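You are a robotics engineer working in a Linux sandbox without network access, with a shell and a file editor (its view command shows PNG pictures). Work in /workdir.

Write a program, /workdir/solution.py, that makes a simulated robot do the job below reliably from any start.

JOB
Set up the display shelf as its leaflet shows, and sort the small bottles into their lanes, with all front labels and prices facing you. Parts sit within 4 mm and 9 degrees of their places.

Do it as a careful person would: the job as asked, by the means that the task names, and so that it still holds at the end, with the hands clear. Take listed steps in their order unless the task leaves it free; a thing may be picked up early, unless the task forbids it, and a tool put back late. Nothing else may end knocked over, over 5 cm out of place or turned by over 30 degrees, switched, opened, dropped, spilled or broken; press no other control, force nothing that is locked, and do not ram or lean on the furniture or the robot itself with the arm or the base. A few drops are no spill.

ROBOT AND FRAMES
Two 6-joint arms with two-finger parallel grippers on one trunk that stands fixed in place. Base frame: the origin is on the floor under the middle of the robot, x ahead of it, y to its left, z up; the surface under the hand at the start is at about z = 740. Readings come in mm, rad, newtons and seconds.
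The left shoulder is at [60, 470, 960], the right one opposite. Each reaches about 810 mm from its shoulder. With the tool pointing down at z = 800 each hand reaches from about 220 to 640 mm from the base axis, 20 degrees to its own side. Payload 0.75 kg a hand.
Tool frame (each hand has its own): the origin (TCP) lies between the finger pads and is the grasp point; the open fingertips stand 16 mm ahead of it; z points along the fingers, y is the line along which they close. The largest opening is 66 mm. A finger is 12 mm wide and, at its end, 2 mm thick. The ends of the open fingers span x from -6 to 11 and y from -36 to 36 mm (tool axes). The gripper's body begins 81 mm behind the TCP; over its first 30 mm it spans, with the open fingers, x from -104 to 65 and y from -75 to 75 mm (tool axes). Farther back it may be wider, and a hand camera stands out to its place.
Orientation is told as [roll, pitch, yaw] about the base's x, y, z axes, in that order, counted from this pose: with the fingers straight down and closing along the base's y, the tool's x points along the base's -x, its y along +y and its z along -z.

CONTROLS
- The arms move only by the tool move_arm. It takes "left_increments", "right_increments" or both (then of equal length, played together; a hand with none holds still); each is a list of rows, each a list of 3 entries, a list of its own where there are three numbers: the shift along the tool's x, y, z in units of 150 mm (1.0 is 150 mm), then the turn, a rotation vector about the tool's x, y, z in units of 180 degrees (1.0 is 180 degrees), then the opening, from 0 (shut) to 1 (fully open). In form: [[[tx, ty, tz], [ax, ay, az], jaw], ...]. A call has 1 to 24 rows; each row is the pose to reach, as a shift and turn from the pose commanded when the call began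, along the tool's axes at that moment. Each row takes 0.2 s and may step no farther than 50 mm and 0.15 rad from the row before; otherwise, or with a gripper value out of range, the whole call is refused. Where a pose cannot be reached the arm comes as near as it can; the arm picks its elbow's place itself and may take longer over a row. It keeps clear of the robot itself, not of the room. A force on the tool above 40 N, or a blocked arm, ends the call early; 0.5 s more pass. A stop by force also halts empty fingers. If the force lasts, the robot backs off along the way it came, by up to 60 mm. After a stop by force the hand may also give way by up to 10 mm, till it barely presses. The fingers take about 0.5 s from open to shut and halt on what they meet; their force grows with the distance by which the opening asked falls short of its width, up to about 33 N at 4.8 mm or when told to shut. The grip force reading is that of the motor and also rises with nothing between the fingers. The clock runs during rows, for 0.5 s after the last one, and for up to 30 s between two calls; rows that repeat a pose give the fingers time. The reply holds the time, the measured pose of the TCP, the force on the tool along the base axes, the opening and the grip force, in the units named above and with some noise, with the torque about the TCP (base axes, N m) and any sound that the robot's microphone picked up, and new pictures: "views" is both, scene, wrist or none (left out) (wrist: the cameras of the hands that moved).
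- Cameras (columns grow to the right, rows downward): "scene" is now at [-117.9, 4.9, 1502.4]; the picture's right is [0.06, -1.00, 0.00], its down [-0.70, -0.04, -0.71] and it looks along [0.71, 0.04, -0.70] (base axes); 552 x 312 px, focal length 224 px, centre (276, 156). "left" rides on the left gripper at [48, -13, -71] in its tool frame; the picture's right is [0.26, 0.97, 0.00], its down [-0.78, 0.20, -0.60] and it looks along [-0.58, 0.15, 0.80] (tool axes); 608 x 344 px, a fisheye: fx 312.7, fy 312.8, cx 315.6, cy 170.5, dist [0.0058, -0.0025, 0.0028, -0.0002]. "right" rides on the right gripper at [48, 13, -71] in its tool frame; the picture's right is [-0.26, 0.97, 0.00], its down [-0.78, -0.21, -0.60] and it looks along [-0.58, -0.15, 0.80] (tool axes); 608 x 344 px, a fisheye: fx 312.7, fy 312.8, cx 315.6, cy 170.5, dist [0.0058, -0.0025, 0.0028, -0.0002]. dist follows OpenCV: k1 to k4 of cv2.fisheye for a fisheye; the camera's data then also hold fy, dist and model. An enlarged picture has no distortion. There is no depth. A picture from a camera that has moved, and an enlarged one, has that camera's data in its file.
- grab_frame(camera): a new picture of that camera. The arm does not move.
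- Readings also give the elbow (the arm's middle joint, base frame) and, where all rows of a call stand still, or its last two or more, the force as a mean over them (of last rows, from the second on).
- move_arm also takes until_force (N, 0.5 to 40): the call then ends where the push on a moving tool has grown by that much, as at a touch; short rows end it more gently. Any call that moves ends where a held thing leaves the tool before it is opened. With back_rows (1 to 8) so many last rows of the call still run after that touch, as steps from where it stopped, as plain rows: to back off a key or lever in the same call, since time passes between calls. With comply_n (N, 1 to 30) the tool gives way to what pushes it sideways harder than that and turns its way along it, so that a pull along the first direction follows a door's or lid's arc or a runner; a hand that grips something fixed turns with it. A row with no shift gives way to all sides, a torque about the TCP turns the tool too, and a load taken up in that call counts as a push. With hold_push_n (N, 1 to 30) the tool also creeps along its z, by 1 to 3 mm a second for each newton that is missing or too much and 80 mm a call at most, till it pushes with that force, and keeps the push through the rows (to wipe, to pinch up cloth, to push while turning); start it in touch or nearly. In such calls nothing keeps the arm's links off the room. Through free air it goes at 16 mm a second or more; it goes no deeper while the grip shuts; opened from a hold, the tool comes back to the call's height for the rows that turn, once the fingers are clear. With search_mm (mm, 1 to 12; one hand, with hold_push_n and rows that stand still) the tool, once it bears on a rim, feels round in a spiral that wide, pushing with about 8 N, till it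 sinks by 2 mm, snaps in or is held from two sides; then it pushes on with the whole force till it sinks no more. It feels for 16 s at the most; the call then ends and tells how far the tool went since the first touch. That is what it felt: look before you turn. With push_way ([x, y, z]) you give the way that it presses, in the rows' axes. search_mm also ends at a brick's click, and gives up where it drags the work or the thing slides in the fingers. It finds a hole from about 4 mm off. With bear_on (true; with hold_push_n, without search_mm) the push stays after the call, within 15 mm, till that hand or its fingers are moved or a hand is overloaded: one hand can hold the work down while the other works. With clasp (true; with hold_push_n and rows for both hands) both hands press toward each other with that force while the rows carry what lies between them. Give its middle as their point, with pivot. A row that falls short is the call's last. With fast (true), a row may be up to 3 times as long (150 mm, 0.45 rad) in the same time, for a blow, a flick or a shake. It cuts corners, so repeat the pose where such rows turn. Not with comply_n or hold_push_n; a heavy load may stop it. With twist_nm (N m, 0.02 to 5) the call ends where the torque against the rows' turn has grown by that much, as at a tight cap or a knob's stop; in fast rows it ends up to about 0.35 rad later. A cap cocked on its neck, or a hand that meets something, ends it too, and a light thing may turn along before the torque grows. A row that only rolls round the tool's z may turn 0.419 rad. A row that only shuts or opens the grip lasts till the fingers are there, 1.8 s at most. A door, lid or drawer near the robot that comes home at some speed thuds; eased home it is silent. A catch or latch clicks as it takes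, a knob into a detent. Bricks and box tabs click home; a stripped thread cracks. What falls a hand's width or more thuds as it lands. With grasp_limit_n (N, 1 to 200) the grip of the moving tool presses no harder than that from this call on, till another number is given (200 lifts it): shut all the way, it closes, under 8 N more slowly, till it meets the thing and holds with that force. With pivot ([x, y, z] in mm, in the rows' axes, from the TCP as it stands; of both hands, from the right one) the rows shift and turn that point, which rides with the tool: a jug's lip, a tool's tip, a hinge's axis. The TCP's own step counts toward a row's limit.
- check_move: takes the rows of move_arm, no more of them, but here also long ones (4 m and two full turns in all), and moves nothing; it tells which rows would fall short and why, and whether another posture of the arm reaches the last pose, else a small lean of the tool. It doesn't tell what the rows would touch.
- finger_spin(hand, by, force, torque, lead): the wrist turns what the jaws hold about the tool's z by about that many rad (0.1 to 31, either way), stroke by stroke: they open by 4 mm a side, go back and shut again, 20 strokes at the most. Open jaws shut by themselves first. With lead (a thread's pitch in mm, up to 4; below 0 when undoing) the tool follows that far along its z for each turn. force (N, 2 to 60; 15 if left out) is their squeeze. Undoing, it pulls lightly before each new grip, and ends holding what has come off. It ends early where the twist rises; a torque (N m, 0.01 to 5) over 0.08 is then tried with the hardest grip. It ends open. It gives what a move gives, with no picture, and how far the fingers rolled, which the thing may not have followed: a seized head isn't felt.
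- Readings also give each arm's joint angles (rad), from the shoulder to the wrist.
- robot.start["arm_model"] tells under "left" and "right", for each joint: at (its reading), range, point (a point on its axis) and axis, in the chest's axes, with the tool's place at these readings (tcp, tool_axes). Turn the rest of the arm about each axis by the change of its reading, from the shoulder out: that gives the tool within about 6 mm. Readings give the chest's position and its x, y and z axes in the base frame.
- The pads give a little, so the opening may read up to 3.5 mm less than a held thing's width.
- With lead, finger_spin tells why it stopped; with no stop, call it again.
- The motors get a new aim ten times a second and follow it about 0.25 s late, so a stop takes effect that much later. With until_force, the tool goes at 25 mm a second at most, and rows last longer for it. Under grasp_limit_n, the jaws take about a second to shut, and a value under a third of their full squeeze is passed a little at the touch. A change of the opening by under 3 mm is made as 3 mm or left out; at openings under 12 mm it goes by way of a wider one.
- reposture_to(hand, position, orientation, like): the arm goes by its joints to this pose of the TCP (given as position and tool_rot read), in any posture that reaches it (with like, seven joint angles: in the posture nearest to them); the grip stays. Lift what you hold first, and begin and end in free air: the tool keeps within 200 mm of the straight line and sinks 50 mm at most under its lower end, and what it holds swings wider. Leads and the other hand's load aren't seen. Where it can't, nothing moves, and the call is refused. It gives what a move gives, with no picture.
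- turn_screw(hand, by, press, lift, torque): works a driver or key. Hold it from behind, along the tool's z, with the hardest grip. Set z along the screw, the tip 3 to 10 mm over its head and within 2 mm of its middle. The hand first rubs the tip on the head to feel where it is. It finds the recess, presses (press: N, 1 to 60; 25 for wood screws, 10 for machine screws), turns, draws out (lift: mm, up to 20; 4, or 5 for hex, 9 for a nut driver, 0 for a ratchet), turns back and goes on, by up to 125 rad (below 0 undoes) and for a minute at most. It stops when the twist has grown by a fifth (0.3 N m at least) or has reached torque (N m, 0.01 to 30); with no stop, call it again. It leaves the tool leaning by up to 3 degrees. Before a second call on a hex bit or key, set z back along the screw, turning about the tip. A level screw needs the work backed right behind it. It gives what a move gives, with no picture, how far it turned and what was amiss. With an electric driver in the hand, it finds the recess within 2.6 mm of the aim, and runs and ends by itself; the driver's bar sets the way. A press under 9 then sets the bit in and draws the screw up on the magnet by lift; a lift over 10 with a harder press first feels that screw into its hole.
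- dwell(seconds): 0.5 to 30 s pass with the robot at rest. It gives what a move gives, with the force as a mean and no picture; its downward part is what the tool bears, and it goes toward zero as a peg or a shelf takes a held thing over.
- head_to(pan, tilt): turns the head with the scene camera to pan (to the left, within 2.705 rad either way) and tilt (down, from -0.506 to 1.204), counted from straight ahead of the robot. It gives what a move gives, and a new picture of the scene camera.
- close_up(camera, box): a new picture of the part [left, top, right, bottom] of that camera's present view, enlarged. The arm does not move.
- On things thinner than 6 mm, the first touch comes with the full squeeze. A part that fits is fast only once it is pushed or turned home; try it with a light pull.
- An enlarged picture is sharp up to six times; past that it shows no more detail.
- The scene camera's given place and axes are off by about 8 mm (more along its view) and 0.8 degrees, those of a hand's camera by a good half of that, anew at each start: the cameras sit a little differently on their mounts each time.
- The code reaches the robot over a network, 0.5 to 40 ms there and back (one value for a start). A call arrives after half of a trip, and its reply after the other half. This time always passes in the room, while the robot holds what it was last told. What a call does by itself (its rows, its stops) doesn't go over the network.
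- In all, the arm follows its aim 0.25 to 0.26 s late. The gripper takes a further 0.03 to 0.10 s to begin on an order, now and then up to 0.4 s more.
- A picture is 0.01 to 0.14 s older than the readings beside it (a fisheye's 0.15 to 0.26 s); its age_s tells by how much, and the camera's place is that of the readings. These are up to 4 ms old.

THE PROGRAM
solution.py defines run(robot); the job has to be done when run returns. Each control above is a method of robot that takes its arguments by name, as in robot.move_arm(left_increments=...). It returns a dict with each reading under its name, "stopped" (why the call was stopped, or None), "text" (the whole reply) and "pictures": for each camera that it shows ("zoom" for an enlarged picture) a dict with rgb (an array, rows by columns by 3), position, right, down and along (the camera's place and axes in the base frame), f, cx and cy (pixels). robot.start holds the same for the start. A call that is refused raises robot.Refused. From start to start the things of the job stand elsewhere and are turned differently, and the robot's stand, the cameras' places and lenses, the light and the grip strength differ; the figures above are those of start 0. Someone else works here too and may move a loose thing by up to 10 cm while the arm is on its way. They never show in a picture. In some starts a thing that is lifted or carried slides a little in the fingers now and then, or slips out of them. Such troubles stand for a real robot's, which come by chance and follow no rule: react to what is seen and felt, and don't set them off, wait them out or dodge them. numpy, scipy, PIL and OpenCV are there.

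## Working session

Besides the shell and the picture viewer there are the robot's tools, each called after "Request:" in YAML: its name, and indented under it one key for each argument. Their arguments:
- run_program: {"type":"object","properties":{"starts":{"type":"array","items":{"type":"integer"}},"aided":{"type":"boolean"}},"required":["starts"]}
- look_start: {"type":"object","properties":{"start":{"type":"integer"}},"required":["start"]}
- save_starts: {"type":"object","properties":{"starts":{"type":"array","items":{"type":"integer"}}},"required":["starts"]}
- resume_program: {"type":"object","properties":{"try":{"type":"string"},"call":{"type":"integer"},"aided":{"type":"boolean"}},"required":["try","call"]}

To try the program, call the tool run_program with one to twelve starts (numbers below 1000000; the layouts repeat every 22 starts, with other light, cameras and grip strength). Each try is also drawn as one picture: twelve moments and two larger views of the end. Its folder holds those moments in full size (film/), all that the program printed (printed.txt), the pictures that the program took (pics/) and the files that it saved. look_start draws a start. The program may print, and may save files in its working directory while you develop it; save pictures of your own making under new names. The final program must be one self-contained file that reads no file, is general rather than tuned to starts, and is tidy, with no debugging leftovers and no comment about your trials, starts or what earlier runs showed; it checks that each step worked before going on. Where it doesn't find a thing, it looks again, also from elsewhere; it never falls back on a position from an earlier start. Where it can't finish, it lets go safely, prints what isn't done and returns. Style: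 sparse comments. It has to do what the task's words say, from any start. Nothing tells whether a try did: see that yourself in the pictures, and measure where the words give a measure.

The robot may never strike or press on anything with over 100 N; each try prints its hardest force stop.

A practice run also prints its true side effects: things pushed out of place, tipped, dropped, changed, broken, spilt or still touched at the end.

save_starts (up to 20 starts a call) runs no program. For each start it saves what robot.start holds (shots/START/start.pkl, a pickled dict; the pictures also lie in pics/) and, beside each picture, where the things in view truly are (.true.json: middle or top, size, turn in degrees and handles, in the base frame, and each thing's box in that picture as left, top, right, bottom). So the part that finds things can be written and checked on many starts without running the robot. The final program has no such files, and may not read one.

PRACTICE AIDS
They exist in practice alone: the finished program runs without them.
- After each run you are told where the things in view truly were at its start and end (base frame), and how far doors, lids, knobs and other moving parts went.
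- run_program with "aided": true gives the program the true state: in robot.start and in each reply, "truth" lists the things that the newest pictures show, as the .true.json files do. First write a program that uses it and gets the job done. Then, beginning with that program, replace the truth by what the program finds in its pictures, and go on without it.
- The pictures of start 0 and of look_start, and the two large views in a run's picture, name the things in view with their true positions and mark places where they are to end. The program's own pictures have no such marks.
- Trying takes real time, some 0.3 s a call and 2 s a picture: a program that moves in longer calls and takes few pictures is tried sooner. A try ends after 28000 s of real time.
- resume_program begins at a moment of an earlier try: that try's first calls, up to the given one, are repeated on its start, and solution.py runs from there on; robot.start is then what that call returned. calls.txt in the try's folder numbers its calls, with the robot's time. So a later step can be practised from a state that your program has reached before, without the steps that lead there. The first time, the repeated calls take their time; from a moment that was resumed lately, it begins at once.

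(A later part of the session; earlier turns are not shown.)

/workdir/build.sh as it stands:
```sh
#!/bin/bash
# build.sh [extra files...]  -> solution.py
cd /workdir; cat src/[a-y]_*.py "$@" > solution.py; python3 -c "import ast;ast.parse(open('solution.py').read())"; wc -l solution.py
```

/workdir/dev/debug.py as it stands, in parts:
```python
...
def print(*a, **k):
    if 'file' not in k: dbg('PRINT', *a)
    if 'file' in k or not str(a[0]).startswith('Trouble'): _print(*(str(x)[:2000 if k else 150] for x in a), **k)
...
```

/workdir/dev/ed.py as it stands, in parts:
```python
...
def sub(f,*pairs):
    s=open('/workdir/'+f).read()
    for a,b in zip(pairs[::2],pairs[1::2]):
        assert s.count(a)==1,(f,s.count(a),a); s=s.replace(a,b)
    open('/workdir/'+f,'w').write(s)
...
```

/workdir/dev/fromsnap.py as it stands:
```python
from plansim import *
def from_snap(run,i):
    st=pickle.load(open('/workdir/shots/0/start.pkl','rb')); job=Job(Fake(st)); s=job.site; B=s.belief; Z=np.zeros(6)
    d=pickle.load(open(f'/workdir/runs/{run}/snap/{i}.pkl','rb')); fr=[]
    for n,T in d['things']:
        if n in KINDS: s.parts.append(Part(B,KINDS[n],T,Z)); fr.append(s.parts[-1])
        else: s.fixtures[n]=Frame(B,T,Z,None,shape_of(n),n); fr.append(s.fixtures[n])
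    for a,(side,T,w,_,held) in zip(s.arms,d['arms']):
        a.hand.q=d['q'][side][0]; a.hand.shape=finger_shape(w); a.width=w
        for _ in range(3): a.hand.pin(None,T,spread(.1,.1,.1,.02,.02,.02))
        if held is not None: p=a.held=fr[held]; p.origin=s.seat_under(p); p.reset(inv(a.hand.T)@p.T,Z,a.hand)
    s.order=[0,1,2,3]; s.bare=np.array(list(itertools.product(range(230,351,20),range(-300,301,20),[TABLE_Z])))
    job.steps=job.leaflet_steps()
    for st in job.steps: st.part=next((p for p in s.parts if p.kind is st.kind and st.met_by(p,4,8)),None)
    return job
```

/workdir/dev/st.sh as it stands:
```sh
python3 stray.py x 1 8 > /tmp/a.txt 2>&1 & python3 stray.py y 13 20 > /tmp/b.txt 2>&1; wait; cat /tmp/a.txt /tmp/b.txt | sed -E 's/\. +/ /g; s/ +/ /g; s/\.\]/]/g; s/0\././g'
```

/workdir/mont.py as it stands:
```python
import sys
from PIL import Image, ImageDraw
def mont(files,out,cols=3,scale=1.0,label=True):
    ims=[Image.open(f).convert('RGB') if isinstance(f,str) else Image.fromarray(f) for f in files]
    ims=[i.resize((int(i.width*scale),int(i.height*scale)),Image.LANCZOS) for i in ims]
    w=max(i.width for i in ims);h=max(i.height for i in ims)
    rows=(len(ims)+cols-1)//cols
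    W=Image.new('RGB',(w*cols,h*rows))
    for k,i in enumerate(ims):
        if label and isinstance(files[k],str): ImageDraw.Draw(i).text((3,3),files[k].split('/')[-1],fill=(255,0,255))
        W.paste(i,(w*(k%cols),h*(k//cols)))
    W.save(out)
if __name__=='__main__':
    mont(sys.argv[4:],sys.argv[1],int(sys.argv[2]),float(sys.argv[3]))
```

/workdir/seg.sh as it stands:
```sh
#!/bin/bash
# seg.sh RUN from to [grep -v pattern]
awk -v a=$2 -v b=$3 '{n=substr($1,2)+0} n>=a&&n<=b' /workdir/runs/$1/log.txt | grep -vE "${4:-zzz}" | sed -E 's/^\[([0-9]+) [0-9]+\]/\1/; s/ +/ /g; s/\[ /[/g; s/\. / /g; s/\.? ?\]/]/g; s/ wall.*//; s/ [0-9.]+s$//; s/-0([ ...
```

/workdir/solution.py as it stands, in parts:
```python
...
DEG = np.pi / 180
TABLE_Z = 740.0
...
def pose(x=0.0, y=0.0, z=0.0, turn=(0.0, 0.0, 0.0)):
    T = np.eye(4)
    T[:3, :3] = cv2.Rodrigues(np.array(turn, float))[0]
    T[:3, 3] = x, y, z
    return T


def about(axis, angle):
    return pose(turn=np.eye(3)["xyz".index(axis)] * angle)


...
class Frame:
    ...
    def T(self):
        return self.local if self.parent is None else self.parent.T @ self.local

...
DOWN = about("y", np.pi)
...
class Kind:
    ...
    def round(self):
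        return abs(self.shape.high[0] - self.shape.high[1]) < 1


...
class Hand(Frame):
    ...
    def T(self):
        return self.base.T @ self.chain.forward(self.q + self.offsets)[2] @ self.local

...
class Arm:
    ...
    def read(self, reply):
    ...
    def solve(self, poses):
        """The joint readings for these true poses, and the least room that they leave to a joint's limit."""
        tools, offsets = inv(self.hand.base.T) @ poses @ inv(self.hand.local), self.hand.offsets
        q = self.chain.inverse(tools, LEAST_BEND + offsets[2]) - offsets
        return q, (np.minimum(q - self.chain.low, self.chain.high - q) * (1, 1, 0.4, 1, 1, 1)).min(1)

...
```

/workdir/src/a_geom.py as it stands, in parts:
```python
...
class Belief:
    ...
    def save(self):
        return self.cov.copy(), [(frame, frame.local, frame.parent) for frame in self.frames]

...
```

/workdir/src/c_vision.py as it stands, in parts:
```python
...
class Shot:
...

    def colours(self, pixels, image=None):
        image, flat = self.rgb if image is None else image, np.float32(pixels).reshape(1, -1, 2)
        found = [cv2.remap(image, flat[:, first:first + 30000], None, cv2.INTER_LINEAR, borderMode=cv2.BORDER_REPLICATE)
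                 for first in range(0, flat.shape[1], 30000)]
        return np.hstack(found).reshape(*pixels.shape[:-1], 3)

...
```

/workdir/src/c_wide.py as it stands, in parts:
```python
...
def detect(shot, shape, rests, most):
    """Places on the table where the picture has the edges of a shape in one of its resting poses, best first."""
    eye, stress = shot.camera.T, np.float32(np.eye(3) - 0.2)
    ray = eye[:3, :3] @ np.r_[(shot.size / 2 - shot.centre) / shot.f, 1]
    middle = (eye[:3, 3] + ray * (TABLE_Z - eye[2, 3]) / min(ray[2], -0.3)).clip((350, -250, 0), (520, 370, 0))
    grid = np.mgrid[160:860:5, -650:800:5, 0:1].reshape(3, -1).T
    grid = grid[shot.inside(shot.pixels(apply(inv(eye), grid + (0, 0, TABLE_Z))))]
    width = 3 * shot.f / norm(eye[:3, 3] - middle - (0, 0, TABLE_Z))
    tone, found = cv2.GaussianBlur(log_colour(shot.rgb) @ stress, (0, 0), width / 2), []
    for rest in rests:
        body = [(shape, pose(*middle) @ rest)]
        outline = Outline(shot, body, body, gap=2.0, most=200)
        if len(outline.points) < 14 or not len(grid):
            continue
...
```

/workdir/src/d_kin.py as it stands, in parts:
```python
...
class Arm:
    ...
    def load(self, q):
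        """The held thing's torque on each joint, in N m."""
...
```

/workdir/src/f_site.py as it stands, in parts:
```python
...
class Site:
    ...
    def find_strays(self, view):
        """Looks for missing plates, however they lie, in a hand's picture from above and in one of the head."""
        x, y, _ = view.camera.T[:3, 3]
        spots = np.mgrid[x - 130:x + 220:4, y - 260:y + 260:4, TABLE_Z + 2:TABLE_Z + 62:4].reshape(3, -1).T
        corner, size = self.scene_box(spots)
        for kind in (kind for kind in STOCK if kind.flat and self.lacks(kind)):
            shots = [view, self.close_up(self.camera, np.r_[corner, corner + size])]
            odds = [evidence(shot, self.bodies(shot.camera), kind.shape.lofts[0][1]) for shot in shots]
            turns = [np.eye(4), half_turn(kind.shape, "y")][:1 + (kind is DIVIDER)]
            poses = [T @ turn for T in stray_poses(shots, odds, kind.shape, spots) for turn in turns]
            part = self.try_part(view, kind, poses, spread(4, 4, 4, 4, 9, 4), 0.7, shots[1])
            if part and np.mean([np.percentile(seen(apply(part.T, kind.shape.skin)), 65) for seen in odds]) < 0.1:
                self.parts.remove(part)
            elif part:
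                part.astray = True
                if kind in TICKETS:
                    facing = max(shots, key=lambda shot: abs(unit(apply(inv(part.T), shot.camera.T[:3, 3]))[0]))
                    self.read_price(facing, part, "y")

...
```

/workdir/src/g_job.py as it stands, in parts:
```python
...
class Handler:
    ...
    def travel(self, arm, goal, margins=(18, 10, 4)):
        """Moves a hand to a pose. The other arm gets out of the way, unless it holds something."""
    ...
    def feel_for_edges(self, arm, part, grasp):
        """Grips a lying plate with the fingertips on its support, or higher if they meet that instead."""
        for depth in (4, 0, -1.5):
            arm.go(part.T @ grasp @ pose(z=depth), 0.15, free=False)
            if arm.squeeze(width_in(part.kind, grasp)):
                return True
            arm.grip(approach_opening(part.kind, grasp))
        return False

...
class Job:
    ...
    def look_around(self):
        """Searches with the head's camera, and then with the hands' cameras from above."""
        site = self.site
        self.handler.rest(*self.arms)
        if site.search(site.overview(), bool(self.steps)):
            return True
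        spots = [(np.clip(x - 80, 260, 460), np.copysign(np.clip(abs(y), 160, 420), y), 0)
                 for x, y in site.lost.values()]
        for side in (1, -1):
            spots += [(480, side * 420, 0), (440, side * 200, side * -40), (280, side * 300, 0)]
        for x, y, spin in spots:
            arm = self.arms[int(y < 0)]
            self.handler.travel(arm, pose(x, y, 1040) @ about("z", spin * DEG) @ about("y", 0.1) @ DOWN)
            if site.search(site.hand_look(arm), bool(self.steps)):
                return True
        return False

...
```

```bash
cd /workdir; ls runs/064_start18/snap | grep png | sort -n | awk -F. '$1>=365 && $1<=397' | tr '\n' ' '; ls runs/064_start5/snap | grep png | sort -n | awk -F. '$1>=545 && $1<=556' | tr '\n' ' '; cat dev/mont.py; cat dev/scat.py | head -40
```

```text
365.png 366.png 367.png 368.png 369.png 370.png 371.png 372.png 373.png 376.png 377.png 379.png 380.png 382.png 383.png 385.png 386.png 390.png 391.png 393.png 394.png 396.png 397.png 545.png 546.png 547.png 550.png 551.png 555.png 556.png import sys,glob,os
from PIL import Image, ImageDraw
r=glob.glob('/workdir/runs/'+sys.argv[1]+'*')[0]; lo,hi=int(sys.argv[2]),int(sys.argv[3]); which=sys.argv[4] if len(sys.argv)>4 else 'both'
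calls=[l.split() for l in open(r+'/calls.txt')]
cu=[(int(c[0]),float(c[1])) for c in calls if c[3]=='close_up']
ids=sorted(int(os.path.basename(f).split('_')[0]) for f in glob.glob(r+'/pics/*_zoom.png'))
ims=[]
for i,(c,t) in zip(ids,cu[-len(ids):]):
    if lo<=c<=hi:
        im=Image.open(f'{r}/pics/{i:03d}_zoom.png').convert('RGB'); hand=im.size[0]==608
        if which=='scene' and hand or which=='hand' and not hand: continue
        w,h=im.size; im=im.resize((390,390*h//w),Image.LANCZOS); ImageDraw.Draw(im).text((4,4),f'call {c} t {t} pic {i}',fill=(255,255,0)); ims.append(im)
H=max(im.size[1] for im in ims)
M=Image.new('RGB',(390*4,H*((len(ims)+3)//4)))
for k,im in enumerate(ims): M.paste(im,(390*(k%4),H*(k//4)))
M.save('/workdir/m.png'); print(len(ims))
from fromsnap import *
def mosaic(run,ids):
    S=[load(run,i)[0] for i in ids]; f=S[0].f
    lo=np.min([-s.centre*f/s.f for s in S],0); hi=np.max([(s.size-s.centre)*f/s.f for s in S],0)
    size=(hi-lo).astype(int); J=np.full((size[1],size[0],3),np.nan,np.float32)
    for s in S:
        k=f/s.f; P=cv2.warpAffine(s.rgb,np.c_[np.eye(2)*k,-lo-s.centre*k],tuple(size),borderValue=3*[np.nan])
        both=np.isfinite(J+P); J=np.where(np.isnan(J),P*(J[both].sum()+1)/(P[both].sum()+1),J)
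    return np.nan_to_num(J),f,-lo
def case(run):
    o=pickle.load(open(f'/workdir/runs/{run}/scatter.pkl','rb')); job=from_snap(run,o['view']); s=job.site
    v,d=load(run,o['view']); s.camera.reset(d['cam'],spread(.2,.2,.2,.02,.02,.02)); v.camera=s.camera; s.lenses['scene']=o['lens']
    J,f,c=mosaic(run,o['tiles']); L=o['lens']
    def close_up(cam,box):
        box=np.round(box); k=552/(box[2]-box[0]); F=L['f']*k; C=(np.array([L['cx'],L['cy']])-box[:2])*k
        r=F/f; src=cv2.GaussianBlur(J,(0,0),0.4/r) if r<.8 else J
        return Shot(dict(rgb=cv2.warpAffine(src,np.c_[np.eye(2)*r,C-.5-c*r],(552,312)),f=F,cx=C[0],cy=C[1]),cam)
    s.close_up=close_up
    return job,v,o,(J,f,c)
if __name__=='__main__':
    ims=[]
    for run in sys.argv[1:]:
        job,v,o,(J,f,c)=case(run); print(run,J.shape,[(t['name'][:6],t['centre'],t['yaw'],t.get('tilt')) for t in o['truth'] if 'bottle' not in t['name'] and t.get('tilt',0)>2])
        for n in ('divider stand','ticket stand'):
            T=job.site.fixtures[n].T; p=apply(inv(v.camera.T),T[:3,3]*.85+.15*job.site.fixtures['shelf'].T[:3,3]); u=(p[:2]/p[2]*f+c)
            ims.append(cv2.getRectSubPix(J.astype(np.uint8),(480,330),tuple(map(float,u))))
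    mont(ims,'/workdir/m.png',4)
```

```bash
cd /workdir; python3 - <<'EOF'
from PIL import Image
fs=['runs/064_start18/snap/%d.png'%i for i in (376,377,382,383)]+['runs/064_start5/snap/%d.png'%i for i in (550,551)]
M=Image.new('RGB',(608*2,344*3))
for k,f in enumerate(fs): M.paste(Image.open(f).convert('RGB'),(608*(k%2),344*(k//2)))
M.save('m.png')
EOF
```

```text
(no output)
```

View /workdir/m.png

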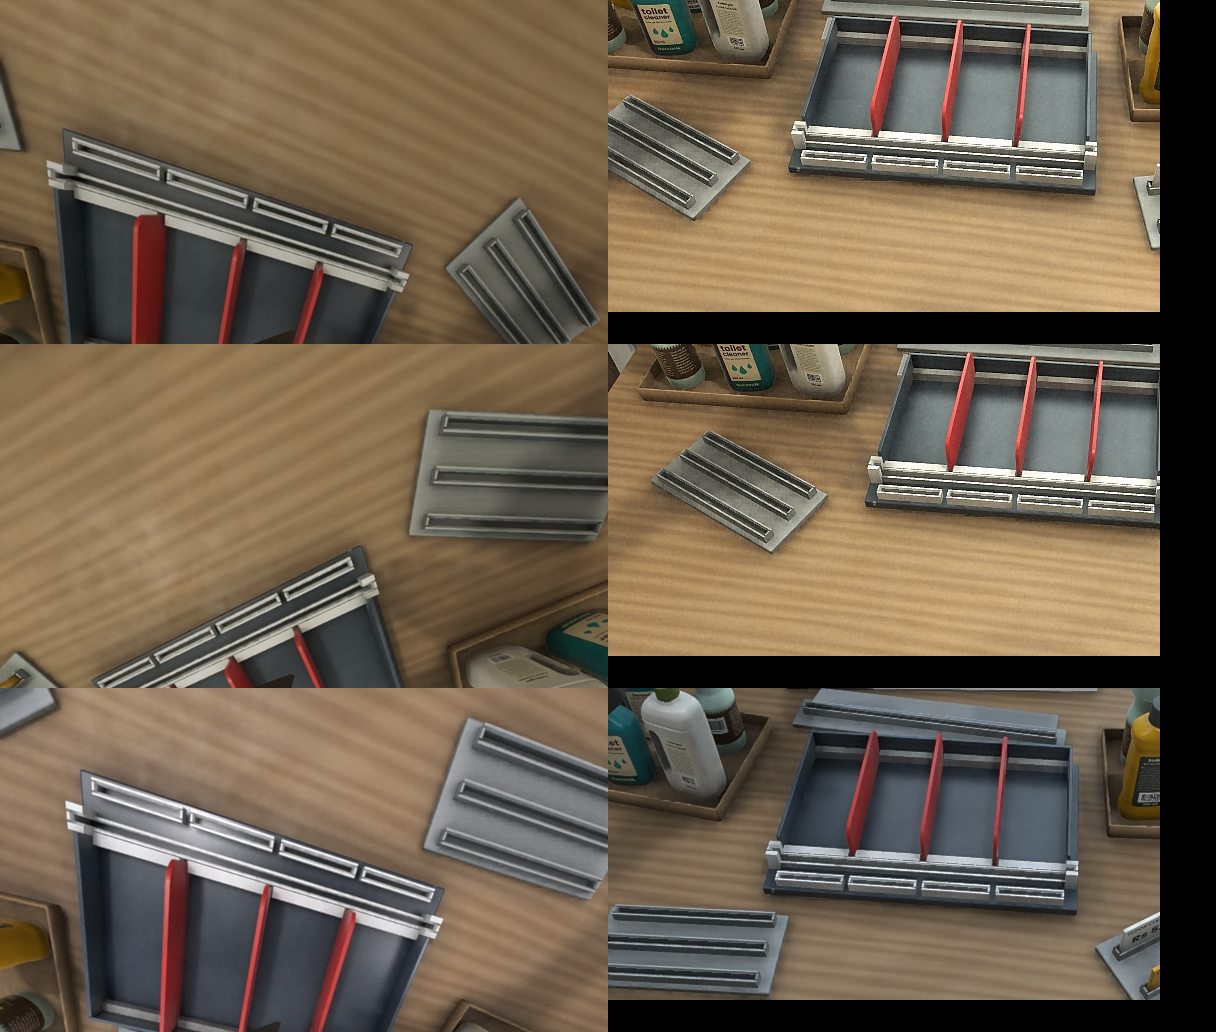

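```bash
cd /workdir; grep -n "go left" runs/064_start18/log.txt | awk -F'[][ ]' '$2>=358 && $2<=384' | cut -c1-120; cd dev; python3 - <<'EOF'
import pickle,numpy as np
np.set_printoptions(suppress=True,precision=2)
for i in (376,379,382):
    d=pickle.load(open(f'/workdir/runs/064_start18/snap/{i}.pkl','rb')); print(d['cam'][:3], d['f'], d['centre'])
EOF
grep -n "def hand_shot" -A8 ../src058/f_site.py
```

```text
854:[360 480]       go left [627. 225. 911.] err [-0.1  0.5 -0.4] [0.2 0.2 0.3] w 15.1 
855:[361 482]       go left [627. 226. 926.] err [-0.4  0.2 -0. ] [ 0.  -0.1  0.1] w 15.1 
856:[362 485]       go left [ 438.  383. 1003.] err [-0.4 -0.1  7.3] [-0.1 -1.  -0.4] w 15.1 
857:[363 488]       go left [ 250.  540. 1080.] err [-1.9 -1.7  3.1] [ 0.4 -0.9 -0.1] w 15.1 
858:[363 488]       go left [ 250.  540. 1080.] err [-1.9 -1.7  3.1] [ 0.4 -0.9 -0.1] w 15.1 
907:[374 499]       go left [ 354.  349. 1062.] err [ 2.5 -1.4 -1.8] [-0.4  0.   0.2] w 15.1 
908:[375 502]       go left [ 460.  160. 1040.] err [-0.2  0.8 -2.7] [0.1 0.2 0. ] w 15.1 
909:[375 502]       go left [ 460.  160. 1040.] err [-0.2  0.8 -2.7] [0.1 0.2 0. ] w 15.1 
929:[378 511]       go left [ 480.  420. 1040.] err [ 1.   1.7 -1.3] [ 0.3  0.2 -0.1] w 15.1 
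943:[381 516]       go left [ 440.  200. 1040.] err [-0.8 -0.8 -0. ] [ 0.1  0.3 -0. ] w 15.1 
964:[384 524]       go left [ 280.  300. 1040.] err [-0.4 -0.1  2.6] [-0.6 -0.6 -0.3] w 15.1 
[[  -0.27    0.83    0.49  417.04]
 [   0.96    0.22    0.16  144.72]
 [   0.02    0.52   -0.86 1113.88]] 319.1 [303.4 391.6]
[[  -0.26    0.83    0.49  438.43]
 [   0.96    0.21    0.16  405.49]
 [   0.03    0.52   -0.86 1115.42]] 319.1 [303.4 391.6]
[[   0.42    0.77    0.47  396.12]
 [   0.91   -0.37   -0.2   214.28]
 [   0.02    0.51   -0.86 1116.3 ]] 319.1 [303.4 391.6]
107:    def hand_shot(self, arm):
108-        """A wide view past the fingers; the pause lets the camera's delay pass."""
109-        time.sleep(0.25)
110-        lens = self.lenses[arm.side]
111-        box = np.array([-0.74, -0.32, 0.74, -0.14]) * lens["f"] + 2 * [lens["cx"], lens["cy"]]
112-        return self.close_up(arm.camera, box)
113-
114-    def hand_look(self, arm):
115-        """A hand's picture, after it has corrected that hand's pose by the landmarks in it."""
```

```bash
cd /workdir; ./seg.sh 064_start18 197 209 | cut -c1-170 | head -30; ./seg.sh 064_start5 311 320 | cut -c1-170 | tail -12;  ./seg.sh 064_start5 362 373 | cut -c1-170 | grep -v fit; grep -n "def go" -A42 src/d_kin.py
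```

```text
197 fit left 4 things .91 [-.2 -.1 0 0 0 0]
197 fit scene divider .91 [-.3 -.1 0 0 -.1 0] e [-3.4 -11.6 1.1] yaw -1 tilt 0/0
197 fit left divider .89 [0 .2 -.1 0 -.1 -.1] e [-3.6 -11.6 1] yaw -1 tilt 0/0
197 fit scene divider .91 [-.3 -.3 -.1 .4 -.1 0] e [-3.1 -11.6 1] yaw -1 tilt 0/0
197 fit left divider .91 [.1 -.8 -1.5 .1 .2 0] e [-2.3 -11.4 -.5] yaw -1 tilt 0/0
197 DONE divider [-.3 -.1 -.1 0 0 -.1] e [-3.6 -11.6 1] yaw -1 tilt 0/0
197 PRINT Tr RESULT ok divider
197 plan divider 13.7
197 PICK FALLEN left divider [388 450 742 -23 -89 -22] tool z [.02, -.01, -1.0] x [-.48, -.88, .0] at [14 -44 28] room .26
198 go left [568 105 866] err [-.2 .6 -3.7] [.2 .2 .3] w 65.9 
199 go left [342 425 796] err [3.6 -.7 4.8] [-.2 -1.2 -.1] w 65.9 
200 go left [342 425 781] err [.6 .6 .8] [.2 -.1 .2] w 65.9 
202 fit left 4 things .85 [-.3 .2 .4 0 0 0]
202 fit left divider .89 [-.9 .1 -.2 .1 2.1 -.5] e [2.9 -8 -.7] yaw -1 tilt 89/90
202 fit scene divider .9 [.1 .1 .1 0 .4 .1] e [2.9 -8 -.6] yaw -1 tilt 89/90
202 fit left divider .89 [-.8 .1 -.2 .1 2 -.4] e [2.9 -8 -.7] yaw -1 tilt 89/90
202 fit scene divider .9 [.1 .1 .1 0 .4 .1] e [2.9 -8 -.6] yaw -1 tilt 89/90
203 go left [343 423 781] err [1.9 -.8 .9] [-.1 -.2 -.2] w 65.9 
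204 go left [343 424 756] err [0 .9 1.3] [.3 .1 .2] w 65.2 
205 go left [343 424 752] err [.7 1 4.7] [-.3 -.3 -.4] w 64.1 F[-9.3, 2.5, 30.1]
206 TEXT stopped in row 1 (left hand): the force on the tool passed its limit at 40 N (the readings are from after the stop); the commanded pose is no
208 grip left 66.0 65.2 .0 shift [.3 1.4 -.8 -.5 .1 -.1]
209 go left [345 424 782] err [2.5 -.4 1.6] [-.3 -.4 -.2] w 65.9 
209 PRINT Trouble: the left arm stopped: stopped in row 1 (left hand): the force on the tool passed its limit at 40 N (the readings are from after the
311 PICK FALLEN left divider [309 305 761 -34 -84 -35] tool z [-.02, .02, -1.0] x [.7, .71, .0] at [14 20 28] room .30
312 go left [305 338 801] err [1 -1.5 -.9] [0 .1 -.5] w 65.9 
314 fit left 4 things .83 [-.1 -.3 .3 0 0 .1]
314 fit left divider .89 [2.1 -.6 -.2 -.3 -3.4 -.1] e [-1.4 9.6 -.4] yaw 0 tilt 92/90
314 fit scene divider .83 [0 .2 0 0 .6 0] e [-1.3 9.6 -.1] yaw 0 tilt 91/90
314 fit left divider .89 [2.1 -.6 -.2 -.3 -3.6 -.1] e [-1.4 9.6 -.3] yaw 0 tilt 92/90
314 fit scene divider .83 [0 .2 0 0 .6 0] e [-1.3 9.6 -.1] yaw 0 tilt 92/90
315 go left [303 339 801] err [1.9 -.4 1.9] [.1 -.3 0] w 65.9 
316 go left [304 338 776] err [-.6 1.3 .5] [.1 0 -.1] w 65.9 
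317 go left [304 338 772] err [.1 .4 2.7] [0 .1 .1] w 64.7 F[-10.9, 7.1, 19.1]
318 TEXT stopped in row 1 (left hand): the force on the tool passed its limit at 40 N (the readings are from after the stop); the commanded pose is no
320 grip left 66.0 65.6 .0 shift [-.2 .1 -.1 0 -.1 0]
362 SEARCH 361 True 8 set() [0 1 2 3]
362 PRINT Tr TRUTH [('lane divi', [294.0, 313.0, 762.0], -134.0, 90)]
362 PRINT Tr FOUND [('divider', 'e [-1.2 9.5 .4] yaw 0 tilt 89/90')]
362 REVIEW 1.7/0 .9/1 None None shelf [407.7 125.1 740 0 0 .3]
362 plan divider 8.9
362 PICK FALLEN left divider [313 303 762 -34 -84 -34] tool z [-.01, .01, -1.0] x [-.7, -.72, .0] at [14 52 28] room .31
363 go left [329 359 802] err [-2 1 .1] [.2 0 -.5] w 65.9 
366 go left [330 359 801] err [1.9 -.1 .2] [0 -.3 .2] w 65.9 
367 go left [329 359 776] err [1 -1.5 -.8] [-.1 -.1 -.2] w 65.9 
368 go left [329 359 776] err [1.2 -.8 .8] [-.1 -.1 -.2] w 65.9 
369 go left [329 359 772] err [.5 -.1 3.2] [-.1 -.2 .1] w 66.0 F[-.7, .2, 18.3]
370 grip left 49.0 54.0 29.5 shift [-.9 5.1 .6 -.8 .3 -.8]
371 go left [327 363 805] err [2.1 -1 1] [-.3 -.4 .2] w 54.0 F[-1.3, .7, -6.0]
373 plan divider 7.9
373 PICK HANDOVER right [390 5 965 6 -102 89] [0 -32 35] [13 53 27]
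169:    def go(self, goal, pace=1.0, free=True):
170-        """One eased straight move, slow where a joint has to turn much. In free air it teaches the joints' lag."""
171-        start, before, shares = self.hand.T, self.hand.q, np.linspace(0, 1, 31)
172-        distance, angle = apart(start, goal)
173-        turns = np.abs(np.diff(self.solve(between(start, goal, shares))[0], axis=0)) / self.JOINT_STEPS
174-        least = max(distance / 38, angle / 0.125, 0.001) / pace / len(turns)
175-        spans = np.cumsum(np.r_[0, np.maximum(turns.max(1).clip(0, 3), least)])
176-        span = spans[-1]
177-        if span > 19 and distance + 130 * angle > 30:
178-            self.go(between(start, goal, [0.5])[0], pace, free)
179-            return self.go(goal, pace, free)
180-        count = int(np.ceil(span + 3 if span > 3 else 2 * np.sqrt(3 * span))) + 1
181-        speeds = np.minimum(np.minimum(np.arange(count) + 0.7, np.arange(count)[::-1] + 0.1), 3)
182-        path, room = self.solve(between(start, goal, np.interp(np.cumsum(speeds) / speeds.sum(), spans / span, shares)))
183-        if room[-1] < -0.046:
184-            raise Trouble(f"the {self.side} arm cannot reach its aim")
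185-        commands = []
186-        for q, step in zip(path, np.diff(path, axis=0, prepend=[before])):
187-            self.way = np.clip(self.way + step / 0.001, -1, 1)
188-            commands.append(self.holding(q))
189-        self.send(commands)
190-        if free and (self.hand.T - goal)[2, 3] > 15:
191-            raise Trouble(f"the {self.side} hand has landed on something")
192-        if free:
193-            self.learn(path[-1].clip(self.chain.low, self.chain.high) - self.hand.q, np.abs(path[-1] - before).max())
194-
195-    def holding(self, q):
196-        """The command under which the joints come to rest at these readings."""
197-        aim = q + self.lag[:, 0] + self.lag[:, 1] * self.way + self.lag[:, 2] * self.load(q)
198-        return self.shoulder @ self.chain.forward(np.clip(aim, self.chain.low, self.chain.high))[2]
199-
200-    def learn(self, miss, travel):
201-        self.lag_cov += np.diag([0.0012 ** 2 + 0.003 ** 2 * min(travel, 1), 0.0003 ** 2, 0.0003 ** 2])
202-        row = np.c_[np.ones(6), self.way, self.load(self.hand.q)]
203-        cross = np.einsum("jab,jb->ja", self.lag_cov, row)
204-        gain = cross / ((cross * row).sum(1, keepdims=True) + 0.003 ** 2)
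205-        self.lag += gain * np.clip(miss, -0.02, 0.02)[:, None]
206-        self.lag = self.lag.clip(self.LAG - 3 * self.LAG_SPREAD, self.LAG + 3 * self.LAG_SPREAD)
207-        self.lag_cov -= gain[:, :, None] * cross[:, None]
208-
209-    def grip(self, opening, force=200):
210-        self.opening = float(opening)
211-        self.send([self.command], grasp_limit_n=force)
```

```bash
cd /workdir; python3 - <<'EOF'
import sys; sys.path.insert(0,'dev')
from ed import *
sub('src/g_job.py', 'for depth in (4, 0, -1.5):', 'for depth in (1, -1.5):',
'''        spots = [(np.clip(x - 80, 260, 460), np.copysign(np.clip(abs(y), 160, 420), y), 0)
                 for x, y in site.lost.values()]
        for side in (1, -1):
            spots += [(480, side * 420, 0), (440, side * 200, side * -40), (280, side * 300, 0)]
        for x, y, spin in spots:
            arm = self.arms[int(y < 0)]
            self.handler.travel(arm, pose(x, y, 1040) @ about("z", spin * DEG) @ about("y", 0.1) @ DOWN)
''', '''        spots = [(np.clip(x - 70, 260, 460), np.copysign(np.clip(abs(y), 160, 420), y), 0, -9)
                 for x, y in site.lost.values()]
        for side in (1, -1):
            spots += [(480, side * 420, 0, 6), (440, side * 200, side * -40, 6), (280, side * 300, 0, 6)]
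        for x, y, spin, tilt in spots:
            arm = self.arms[int(y < 0)]
            self.handler.travel(arm, pose(x, y, 1040) @ about("z", spin * DEG) @ about("y", tilt * DEG) @ DOWN)
''')
sub('src/c_vision.py', '''    def colours(self, pixels, image=None):''', '''    def middle(self):
        """The point of the table that lies amid the picture."""
        eye = self.camera.T
        ray = eye[:3, :3] @ np.r_[(self.size / 2 - self.centre) / self.f, 1]
        return eye[:3, 3] + ray * (TABLE_Z - eye[2, 3]) / min(ray[2], -0.3)

    def colours(self, pixels, image=None):''')
sub('src/c_wide.py', '''    ray = eye[:3, :3] @ np.r_[(shot.size / 2 - shot.centre) / shot.f, 1]
    middle = (eye[:3, 3] + ray * (TABLE_Z - eye[2, 3]) / min(ray[2], -0.3)).clip((350, -250, 0), (520, 370, 0))
''', '''    middle = shot.middle().clip((350, -250, 0), (520, 370, 0))
''')
sub('src/f_site.py', '''        x, y, _ = view.camera.T[:3, 3]
        spots = np.mgrid[x - 130:x + 220:4,''', '''        x, y, _ = view.middle()
        spots = np.mgrid[x - 120:x + 210:4,''')
EOF
./build.sh; cd dev; cat fromsnap.py | head -30; bash st.sh; python3 - <<'EOF'
import sys; sys.path.insert(0,'/workdir')
import solution as S, numpy as np
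from fromsnap import *
job=from_snap('064_start18',376)
for arm,sg in zip(job.arms,(1,-1)):
    for x in (260,360,460):
        print(arm.side,x,[round(float(arm.solve((pose(x,sg*y,1040)@about('y',-9*DEG)@DOWN)[None])[1][0]),2) for y in (160,300,420)])
EOF
```

```text
2443 solution.py
from plansim import *
def from_snap(run,i):
    st=pickle.load(open('/workdir/shots/0/start.pkl','rb')); job=Job(Fake(st)); s=job.site; B=s.belief; Z=np.zeros(6)
    d=pickle.load(open(f'/workdir/runs/{run}/snap/{i}.pkl','rb')); fr=[]
    for n,T in d['things']:
        if n in KINDS: s.parts.append(Part(B,KINDS[n],T,Z)); fr.append(s.parts[-1])
        else: s.fixtures[n]=Frame(B,T,Z,None,shape_of(n),n); fr.append(s.fixtures[n])
    for a,(side,T,w,_,held) in zip(s.arms,d['arms']):
        a.hand.q=d['q'][side][0]; a.hand.shape=finger_shape(w); a.width=w
        for _ in range(3): a.hand.pin(None,T,spread(.1,.1,.1,.02,.02,.02))
        if held is not None: p=a.held=fr[held]; p.origin=s.seat_under(p); p.reset(inv(a.hand.T)@p.T,Z,a.hand)
    s.order=[0,1,2,3]; s.bare=np.array(list(itertools.product(range(230,351,20),range(-300,301,20),[TABLE_Z])))
    job.steps=job.leaflet_steps()
    for st in job.steps: st.part=next((p for p in s.parts if p.kind is st.kind and st.met_by(p,4,8)),None)
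    return job
300 toilet cl [-1 3 -1] tilt 76/76 ('face', 'right', 17.8) .8s
626 bleach ti [-3 3 1] tilt 1/0 ('face', 'right', 6.6) .2s
1L divider [-0 -1 -0] tilt 41/47 ('face', 'left', 12.4) 1.1s
1L divider [ 1 -1 -2] tilt 1/0 ('face', 'left', 7.1) .3s
1R toilet cl [ 2 -2 -1] tilt 83/82 ('edge', 'right', 4.1) .9s
1R bathroom [ 1 -1 -1] tilt 89/90 ('slide', 'right', 6.4) .3s
1R bleach ti [ 2 -2 -1] tilt 1/0 ('face', 'right', 7.5) .3s
8L divider [ 0 1 -0] tilt 0/0 ('face', 'left', 9.0) .4s
8L divider [-1 0 -1] tilt 87/87 ('edge', 'left', 3.6) .5s
8R toilet cl [ 2 -1 -3] tilt 91/90 ('slide', 'right', 6.2) .1s
8R bathroom [ 1 -0 -2] tilt 0/0 ('face', 'left', 6.3) .2s
8R bleach ti [ 1 -1 -2] tilt 116/116 None .1s
8R floor cle [ 2 -1 -3] tilt 90/90 ('slide', 'right', 6.3) .2s
272 bleach ti [-4 -0 4] tilt 6/1 ('face', 'right', 6.8) .4s
351 floor cle [33 22 3] tilt 88/0 None .4s
13R toilet cl [-0 -2 -1] tilt 91/90 ('edge', 'right', 3.9) .8s
13R bathroom [ 0 -1 -0] tilt 86/85 ('edge', 'right', 3.9) 1.0s
13R floor cle [-1 -1 0] tilt 89/90 ('edge', 'right', 4.7) .5s
20L divider [ 4 3 -5] tilt 48/49 None 2.2s
20L divider [2 2 0] tilt 1/0 ('face', 'left', 7.7) .4s
20R bathroom [-0 2 -2] tilt 90/90 ('slide', 'right', 6.2) .3s
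20R bleach ti [-4 5 -4] tilt 13/17 ('face', 'right', 7.8) .2s
left 260 [0.5, 0.41, 0.36]
left 360 [0.4, 0.51, 0.46]
left 460 [0.24, 0.39, 0.44]
right 260 [0.45, 0.44, 0.38]
right 360 [0.35, 0.51, 0.48]
right 460 [0.17, 0.36, 0.42]
```

```bash
cd /workdir; ./build.sh; awk 'length>120' solution.py | wc -l; python3 -m pyflakes solution.py 2>&1 | head; python3 - <<'EOF'
import ast,re,collections
src=open('/workdir/solution.py').read(); t=ast.parse(src)
names=collections.Counter(re.findall(r'[A-Za-z_][A-Za-z_0-9]*',src))
for n in ast.walk(t):
    if isinstance(n,(ast.FunctionDef,ast.ClassDef)) and names[n.name]<2 and not n.name.startswith('__'): print('unused',n.name)
    if isinstance(n,ast.Name) and isinstance(n.ctx,ast.Store) and names[n.id]<2 and n.id!='_': print('unused var',n.id)
    if isinstance(n,ast.FunctionDef):
        used={x.id for x in ast.walk(n) if isinstance(x,ast.Name)}
        for a in n.args.args:
            if a.arg not in used and a.arg!='self': print('unused arg',n.name,a.arg)
EOF
grep -n "open(\|pickle\|truth\|dbg\|start0" solution.py; sed -n 1,40p solution.py
```

```text
2443 solution.py
0
python3.13: No module named pyflakes
"""Sets up the display shelf: dividers, front guard, price tickets, then the bottles lane by lane.

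Solid models of all things are fitted to the edges in enlarged pictures. The fits feed one joint
estimate of the things, the cameras and the arms' errors, on which every move is planned and checked.
Units are mm and rad; poses are 4 x 4 matrices.
"""
import functools
import itertools
import time
from dataclasses import dataclass

import cv2
import numpy as np
from scipy.ndimage import distance_transform_edt
from scipy.optimize import linear_sum_assignment
from scipy.spatial.transform import Rotation

DEG = np.pi / 180
TABLE_Z = 740.0
inv = np.linalg.inv
norm = np.linalg.norm


class Trouble(Exception):
    """A step did not work."""


# ---------------------------------------------------------------- poses

def pose(x=0.0, y=0.0, z=0.0, turn=(0.0, 0.0, 0.0)):
    T = np.eye(4)
    T[:3, :3] = cv2.Rodrigues(np.array(turn, float))[0]
    T[:3, 3] = x, y, z
    return T


def about(axis, angle):
    return pose(turn=np.eye(3)["xyz".index(axis)] * angle)
```

```bash
cd /workdir; cp solution.py final065.py; rm -rf src065; cp -r src src065
```

```text
(no output)
```

Request:
run_program:
  starts: [354,355,357,358]

```text
start 354: the program ran to its end; ended at 1406 s after 1181 calls; force stops 0; side effects: none; picture: runs/065_start354/film.png
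truly, at the start (base frame, mm): lane divider middle [338.0, 462.0, 775.0], turned -89.0 degrees; lane divider middle [372.0, 463.0, 775.0], turned -89.0 degrees; lane divider middle [406.0, 463.0, 775.0], turned -89.0 degrees; front guard middle [637.0, 179.0, 768.0], turned -89.0 degrees; toilet cleaner ticket middle [383.0, -162.0, 771.0], turned -66.0 degrees; bathroom cleaner ticket middle [300.0, -95.0, 771.0], turned -66.0 degrees; bleach ticket middle [339.0, -182.0, 771.0], turned -66.0 degrees; floor cleaner ticket middle [343.0, -75.0, 771.0], turned -66.0 degrees; small bleach bottle middle [539.0, 603.0, 837.0], turned 43.0 degrees; small toilet cleaner bottle middle [529.0, 517.0, 829.0], turned -89.0 degrees; small floor cleaner bottle middle [518.0, 428.0, 829.0], turned 75.0 degrees; small bathroom cleaner bottle middle [617.0, 594.0, 829.0], turned -111.0 degrees; small toilet cleaner bottle middle [606.0, 505.0, 829.0], turned 98.0 degrees; small bleach bottle middle [596.0, 419.0, 837.0], turned -167.0 degrees; small bathroom cleaner bottle middle [546.0, -84.0, 829.0], turned 102.0 degrees; small floor cleaner bottle middle [554.0, -171.0, 829.0], turned -94.0 degrees
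truly, at the end (base frame, mm): lane divider middle [496.0, 243.0, 783.0], turned 0.0 degrees; lane divider middle [494.0, 166.0, 783.0], turned 0.0 degrees; lane divider middle [496.0, 87.0, 783.0], turned -180.0 degrees; front guard middle [408.0, 164.0, 776.0], turned -90.0 degrees; toilet cleaner ticket middle [383.0, 282.0, 779.0], turned -90.0 degrees; bathroom cleaner ticket middle [383.0, 204.0, 779.0], turned -90.0 degrees; bleach ticket middle [383.0, 126.0, 779.0], turned -90.0 degrees; floor cleaner ticket middle [383.0, 48.0, 779.0], turned -90.0 degrees; small bleach bottle middle [495.0, 125.0, 849.0], turned -90.0 degrees; small toilet cleaner bottle middle [542.0, 284.0, 841.0], turned -87.0 degrees; small floor cleaner bottle middle [447.0, 48.0, 842.0], turned -88.0 degrees; small bathroom cleaner bottle middle [541.0, 204.0, 841.0], turned -90.0 degrees; small toilet cleaner bottle middle [495.0, 281.0, 841.0], turned -87.0 degrees; small bleach bottle middle [542.0, 126.0, 849.0], turned -90.0 degrees; small bathroom cleaner bottle middle [493.0, 203.0, 841.0], turned -90.0 degrees; small floor cleaner bottle middle [543.0, 49.0, 842.0], turned -89.0 degrees
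The display is set up.

start 355: the program ran to its end; ended at 1258 s after 1041 calls; force stops 0; side effects: none; picture: runs/065_start355/film.png
truly, at the start (base frame, mm): lane divider middle [336.0, 259.0, 775.0], turned -92.0 degrees; lane divider middle [370.0, 258.0, 775.0], turned -92.0 degrees; lane divider middle [404.0, 256.0, 775.0], turned -92.0 degrees; front guard middle [637.0, -8.0, 768.0], turned -93.0 degrees; toilet cleaner ticket middle [349.0, -389.0, 771.0], turned -105.0 degrees; bathroom cleaner ticket middle [328.0, -284.0, 771.0], turned -105.0 degrees; bleach ticket middle [303.0, -377.0, 771.0], turned -105.0 degrees; floor cleaner ticket middle [374.0, -297.0, 771.0], turned -105.0 degrees; small bleach bottle middle [520.0, 421.0, 837.0], turned 53.0 degrees; small toilet cleaner bottle middle [523.0, 335.0, 829.0], turned -79.0 degrees; small floor cleaner bottle middle [527.0, 245.0, 829.0], turned 85.0 degrees; small bathroom cleaner bottle middle [598.0, 425.0, 829.0], turned -101.0 degrees; small toilet cleaner bottle middle [602.0, 336.0, 829.0], turned 108.0 degrees; small bleach bottle middle [605.0, 249.0, 837.0], turned -157.0 degrees; small bathroom cleaner bottle middle [532.0, -282.0, 829.0], turned 96.0 degrees; small floor cleaner bottle middle [532.0, -370.0, 829.0], turned -100.0 degrees
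truly, at the end (base frame, mm): lane divider middle [496.0, -113.0, 783.0], turned 180.0 degrees; lane divider middle [494.0, 43.0, 783.0], turned -180.0 degrees; lane divider middle [496.0, -35.0, 783.0], turned 0.0 degrees; front guard middle [408.0, -35.0, 776.0], turned -90.0 degrees; toilet cleaner ticket middle [383.0, 82.0, 779.0], turned -90.0 degrees; bathroom cleaner ticket middle [383.0, 5.0, 779.0], turned -90.0 degrees; bleach ticket middle [383.0, -74.0, 779.0], turned -90.0 degrees; floor cleaner ticket middle [383.0, -152.0, 779.0], turned -90.0 degrees; small bleach bottle middle [496.0, -74.0, 849.0], turned -90.0 degrees; small toilet cleaner bottle middle [543.0, 82.0, 841.0], turned -88.0 degrees; small floor cleaner bottle middle [445.0, -153.0, 842.0], turned -89.0 degrees; small bathroom cleaner bottle middle [494.0, 4.0, 841.0], turned -90.0 degrees; small toilet cleaner bottle middle [494.0, 80.0, 841.0], turned -91.0 degrees; small bleach bottle middle [447.0, -74.0, 849.0], turned -92.0 degrees; small bathroom cleaner bottle middle [447.0, 3.0, 841.0], turned -90.0 degrees; small floor cleaner bottle middle [543.0, -151.0, 842.0], turned -90.0 degrees
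The display is set up.

start 357: the program ran to its end; ended at 1387 s after 1152 calls; force stops 0; side effects: none; picture: runs/065_start357/film.png
truly, at the start (base frame, mm): lane divider middle [262.0, 341.0, 775.0], turned -87.0 degrees; lane divider middle [296.0, 342.0, 775.0], turned -87.0 degrees; lane divider middle [330.0, 344.0, 775.0], turned -87.0 degrees; front guard middle [643.0, 139.0, 768.0], turned -95.0 degrees; toilet cleaner ticket middle [396.0, -203.0, 771.0], turned -57.0 degrees; bathroom cleaner ticket middle [304.0, -148.0, 771.0], turned -57.0 degrees; bleach ticket middle [356.0, -229.0, 771.0], turned -57.0 degrees; floor cleaner ticket middle [345.0, -122.0, 771.0], turned -57.0 degrees; small bleach bottle middle [542.0, 573.0, 837.0], turned 42.0 degrees; small toilet cleaner bottle middle [529.0, 487.0, 829.0], turned -90.0 degrees; small floor cleaner bottle middle [517.0, 399.0, 829.0], turned 74.0 degrees; small bathroom cleaner bottle middle [619.0, 562.0, 829.0], turned -112.0 degrees; small toilet cleaner bottle middle [607.0, 474.0, 829.0], turned 97.0 degrees; small bleach bottle middle [594.0, 388.0, 837.0], turned -168.0 degrees; small bathroom cleaner bottle middle [527.0, -129.0, 829.0], turned 98.0 degrees; small floor cleaner bottle middle [530.0, -217.0, 829.0], turned -98.0 degrees
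truly, at the end (base frame, mm): lane divider middle [496.0, 193.0, 783.0], turned 0.0 degrees; lane divider middle [495.0, 115.0, 783.0], turned 180.0 degrees; lane divider middle [495.0, 37.0, 783.0], turned -180.0 degrees; front guard middle [409.0, 116.0, 776.0], turned -90.0 degrees; toilet cleaner ticket middle [383.0, 232.0, 779.0], turned -90.0 degrees; bathroom cleaner ticket middle [384.0, 153.0, 779.0], turned -90.0 degrees; bleach ticket middle [383.0, 77.0, 779.0], turned -90.0 degrees; floor cleaner ticket middle [383.0, -2.0, 779.0], turned -90.0 degrees; small bleach bottle middle [543.0, 74.0, 849.0], turned -89.0 degrees; small toilet cleaner bottle middle [542.0, 232.0, 841.0], turned -88.0 degrees; small floor cleaner bottle middle [446.0, -2.0, 842.0], turned -91.0 degrees; small bathroom cleaner bottle middle [541.0, 153.0, 841.0], turned -91.0 degrees; small toilet cleaner bottle middle [496.0, 230.0, 841.0], turned -87.0 degrees; small bleach bottle middle [495.0, 75.0, 849.0], turned -91.0 degrees; small bathroom cleaner bottle middle [447.0, 153.0, 841.0], turned -90.0 degrees; small floor cleaner bottle middle [544.0, -2.0, 842.0], turned -89.0 degrees
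The display is set up.

start 358: the program ran to its end; ended at 1299 s after 1048 calls; force stops 0; side effects: none; picture: runs/065_start358/film.png
truly, at the start (base frame, mm): lane divider middle [341.0, 450.0, 775.0], turned -127.0 degrees; lane divider middle [368.0, 429.0, 775.0], turned -127.0 degrees; lane divider middle [396.0, 409.0, 775.0], turned -127.0 degrees; front guard middle [647.0, 117.0, 768.0], turned -90.0 degrees; toilet cleaner ticket middle [319.0, -239.0, 771.0], turned -121.0 degrees; bathroom cleaner ticket middle [327.0, -132.0, 771.0], turned -121.0 degrees; bleach ticket middle [278.0, -215.0, 771.0], turned -121.0 degrees; floor cleaner ticket middle [368.0, -157.0, 771.0], turned -121.0 degrees; small bleach bottle middle [527.0, 532.0, 837.0], turned 49.0 degrees; small toilet cleaner bottle middle [526.0, 446.0, 829.0], turned -83.0 degrees; small floor cleaner bottle middle [525.0, 356.0, 829.0], turned 81.0 degrees; small bathroom cleaner bottle middle [605.0, 531.0, 829.0], turned -105.0 degrees; small toilet cleaner bottle middle [605.0, 442.0, 829.0], turned 104.0 degrees; small bleach bottle middle [603.0, 355.0, 837.0], turned -161.0 degrees; small bathroom cleaner bottle middle [522.0, -142.0, 829.0], turned 107.0 degrees; small floor cleaner bottle middle [539.0, -228.0, 829.0], turned -89.0 degrees
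truly, at the end (base frame, mm): lane divider middle [496.0, 192.0, 783.0], turned 0.0 degrees; lane divider middle [495.0, 115.0, 783.0], turned 0.0 degrees; lane divider middle [495.0, 37.0, 783.0], turned 0.0 degrees; front guard middle [408.0, 115.0, 776.0], turned -90.0 degrees; toilet cleaner ticket middle [383.0, 232.0, 779.0], turned -90.0 degrees; bathroom cleaner ticket middle [383.0, 153.0, 779.0], turned -90.0 degrees; bleach ticket middle [383.0, 76.0, 779.0], turned -90.0 degrees; floor cleaner ticket middle [383.0, -2.0, 779.0], turned -90.0 degrees; small bleach bottle middle [543.0, 76.0, 849.0], turned -90.0 degrees; small toilet cleaner bottle middle [541.0, 233.0, 841.0], turned -87.0 degrees; small floor cleaner bottle middle [445.0, -3.0, 842.0], turned -91.0 degrees; small bathroom cleaner bottle middle [542.0, 153.0, 841.0], turned -88.0 degrees; small toilet cleaner bottle middle [493.0, 231.0, 841.0], turned -89.0 degrees; small bleach bottle middle [494.0, 76.0, 849.0], turned -92.0 degrees; small bathroom cleaner bottle middle [448.0, 153.0, 841.0], turned -93.0 degrees; small floor cleaner bottle middle [544.0, -1.0, 842.0], turned -89.0 degrees
The display is set up.
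```

```bash
cd /workdir; for r in runs/065_*; do echo $r; cat $r/printed.txt; done; cat dev/ends.py; python3 dev/ends.py 065
```

```text
runs/065_start354
The display is set up.
runs/065_start355
The display is set up.
runs/065_start357
The display is set up.
runs/065_start358
The display is set up.
import sys,glob,os,shutil
from PIL import Image, ImageDraw
runs=sorted(sum([glob.glob(f'/workdir/runs/{p}*') for p in sys.argv[1:]],[]))
ims=[]
for r in runs:
    ids=sorted(int(os.path.basename(f).split('_')[0]) for f in glob.glob(r+'/pics/*_zoom.png'))
    os.makedirs(r+'/end',exist_ok=True)
    for i in ids[-4:]:
        for f in glob.glob(f'{r}/pics/{i:03d}_zoom.*'): shutil.copy(f,r+'/end')
    ids=sorted(int(os.path.basename(f).split('_')[0]) for f in glob.glob(r+'/end/*_zoom.png'))
    im=Image.open(f'{r}/end/{ids[-1]:03d}_zoom.png').convert('RGB')
    print(r,ids,im.size)
    w,h=im.size
    im=im.crop((w//2-h//2,0,w//2+h//2,h)).resize((520,520),Image.LANCZOS)
    ImageDraw.Draw(im).text((4,4),os.path.basename(r),fill=(255,0,0))
    ims.append(im)
M=Image.new('RGB',(520*3,520*((len(ims)+2)//3)))
for k,im in enumerate(ims): M.paste(im,(520*(k%3),520*(k//3)))
M.save('/workdir/m.png')
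/workdir/runs/065_start354 [1231, 1235, 1236, 1241] (552, 312)
/workdir/runs/065_start355 [1090, 1094, 1095, 1099] (552, 312)
/workdir/runs/065_start357 [1202, 1206, 1207, 1212] (552, 312)
/workdir/runs/065_start358 [1097, 1101, 1102, 1108] (552, 312)
```

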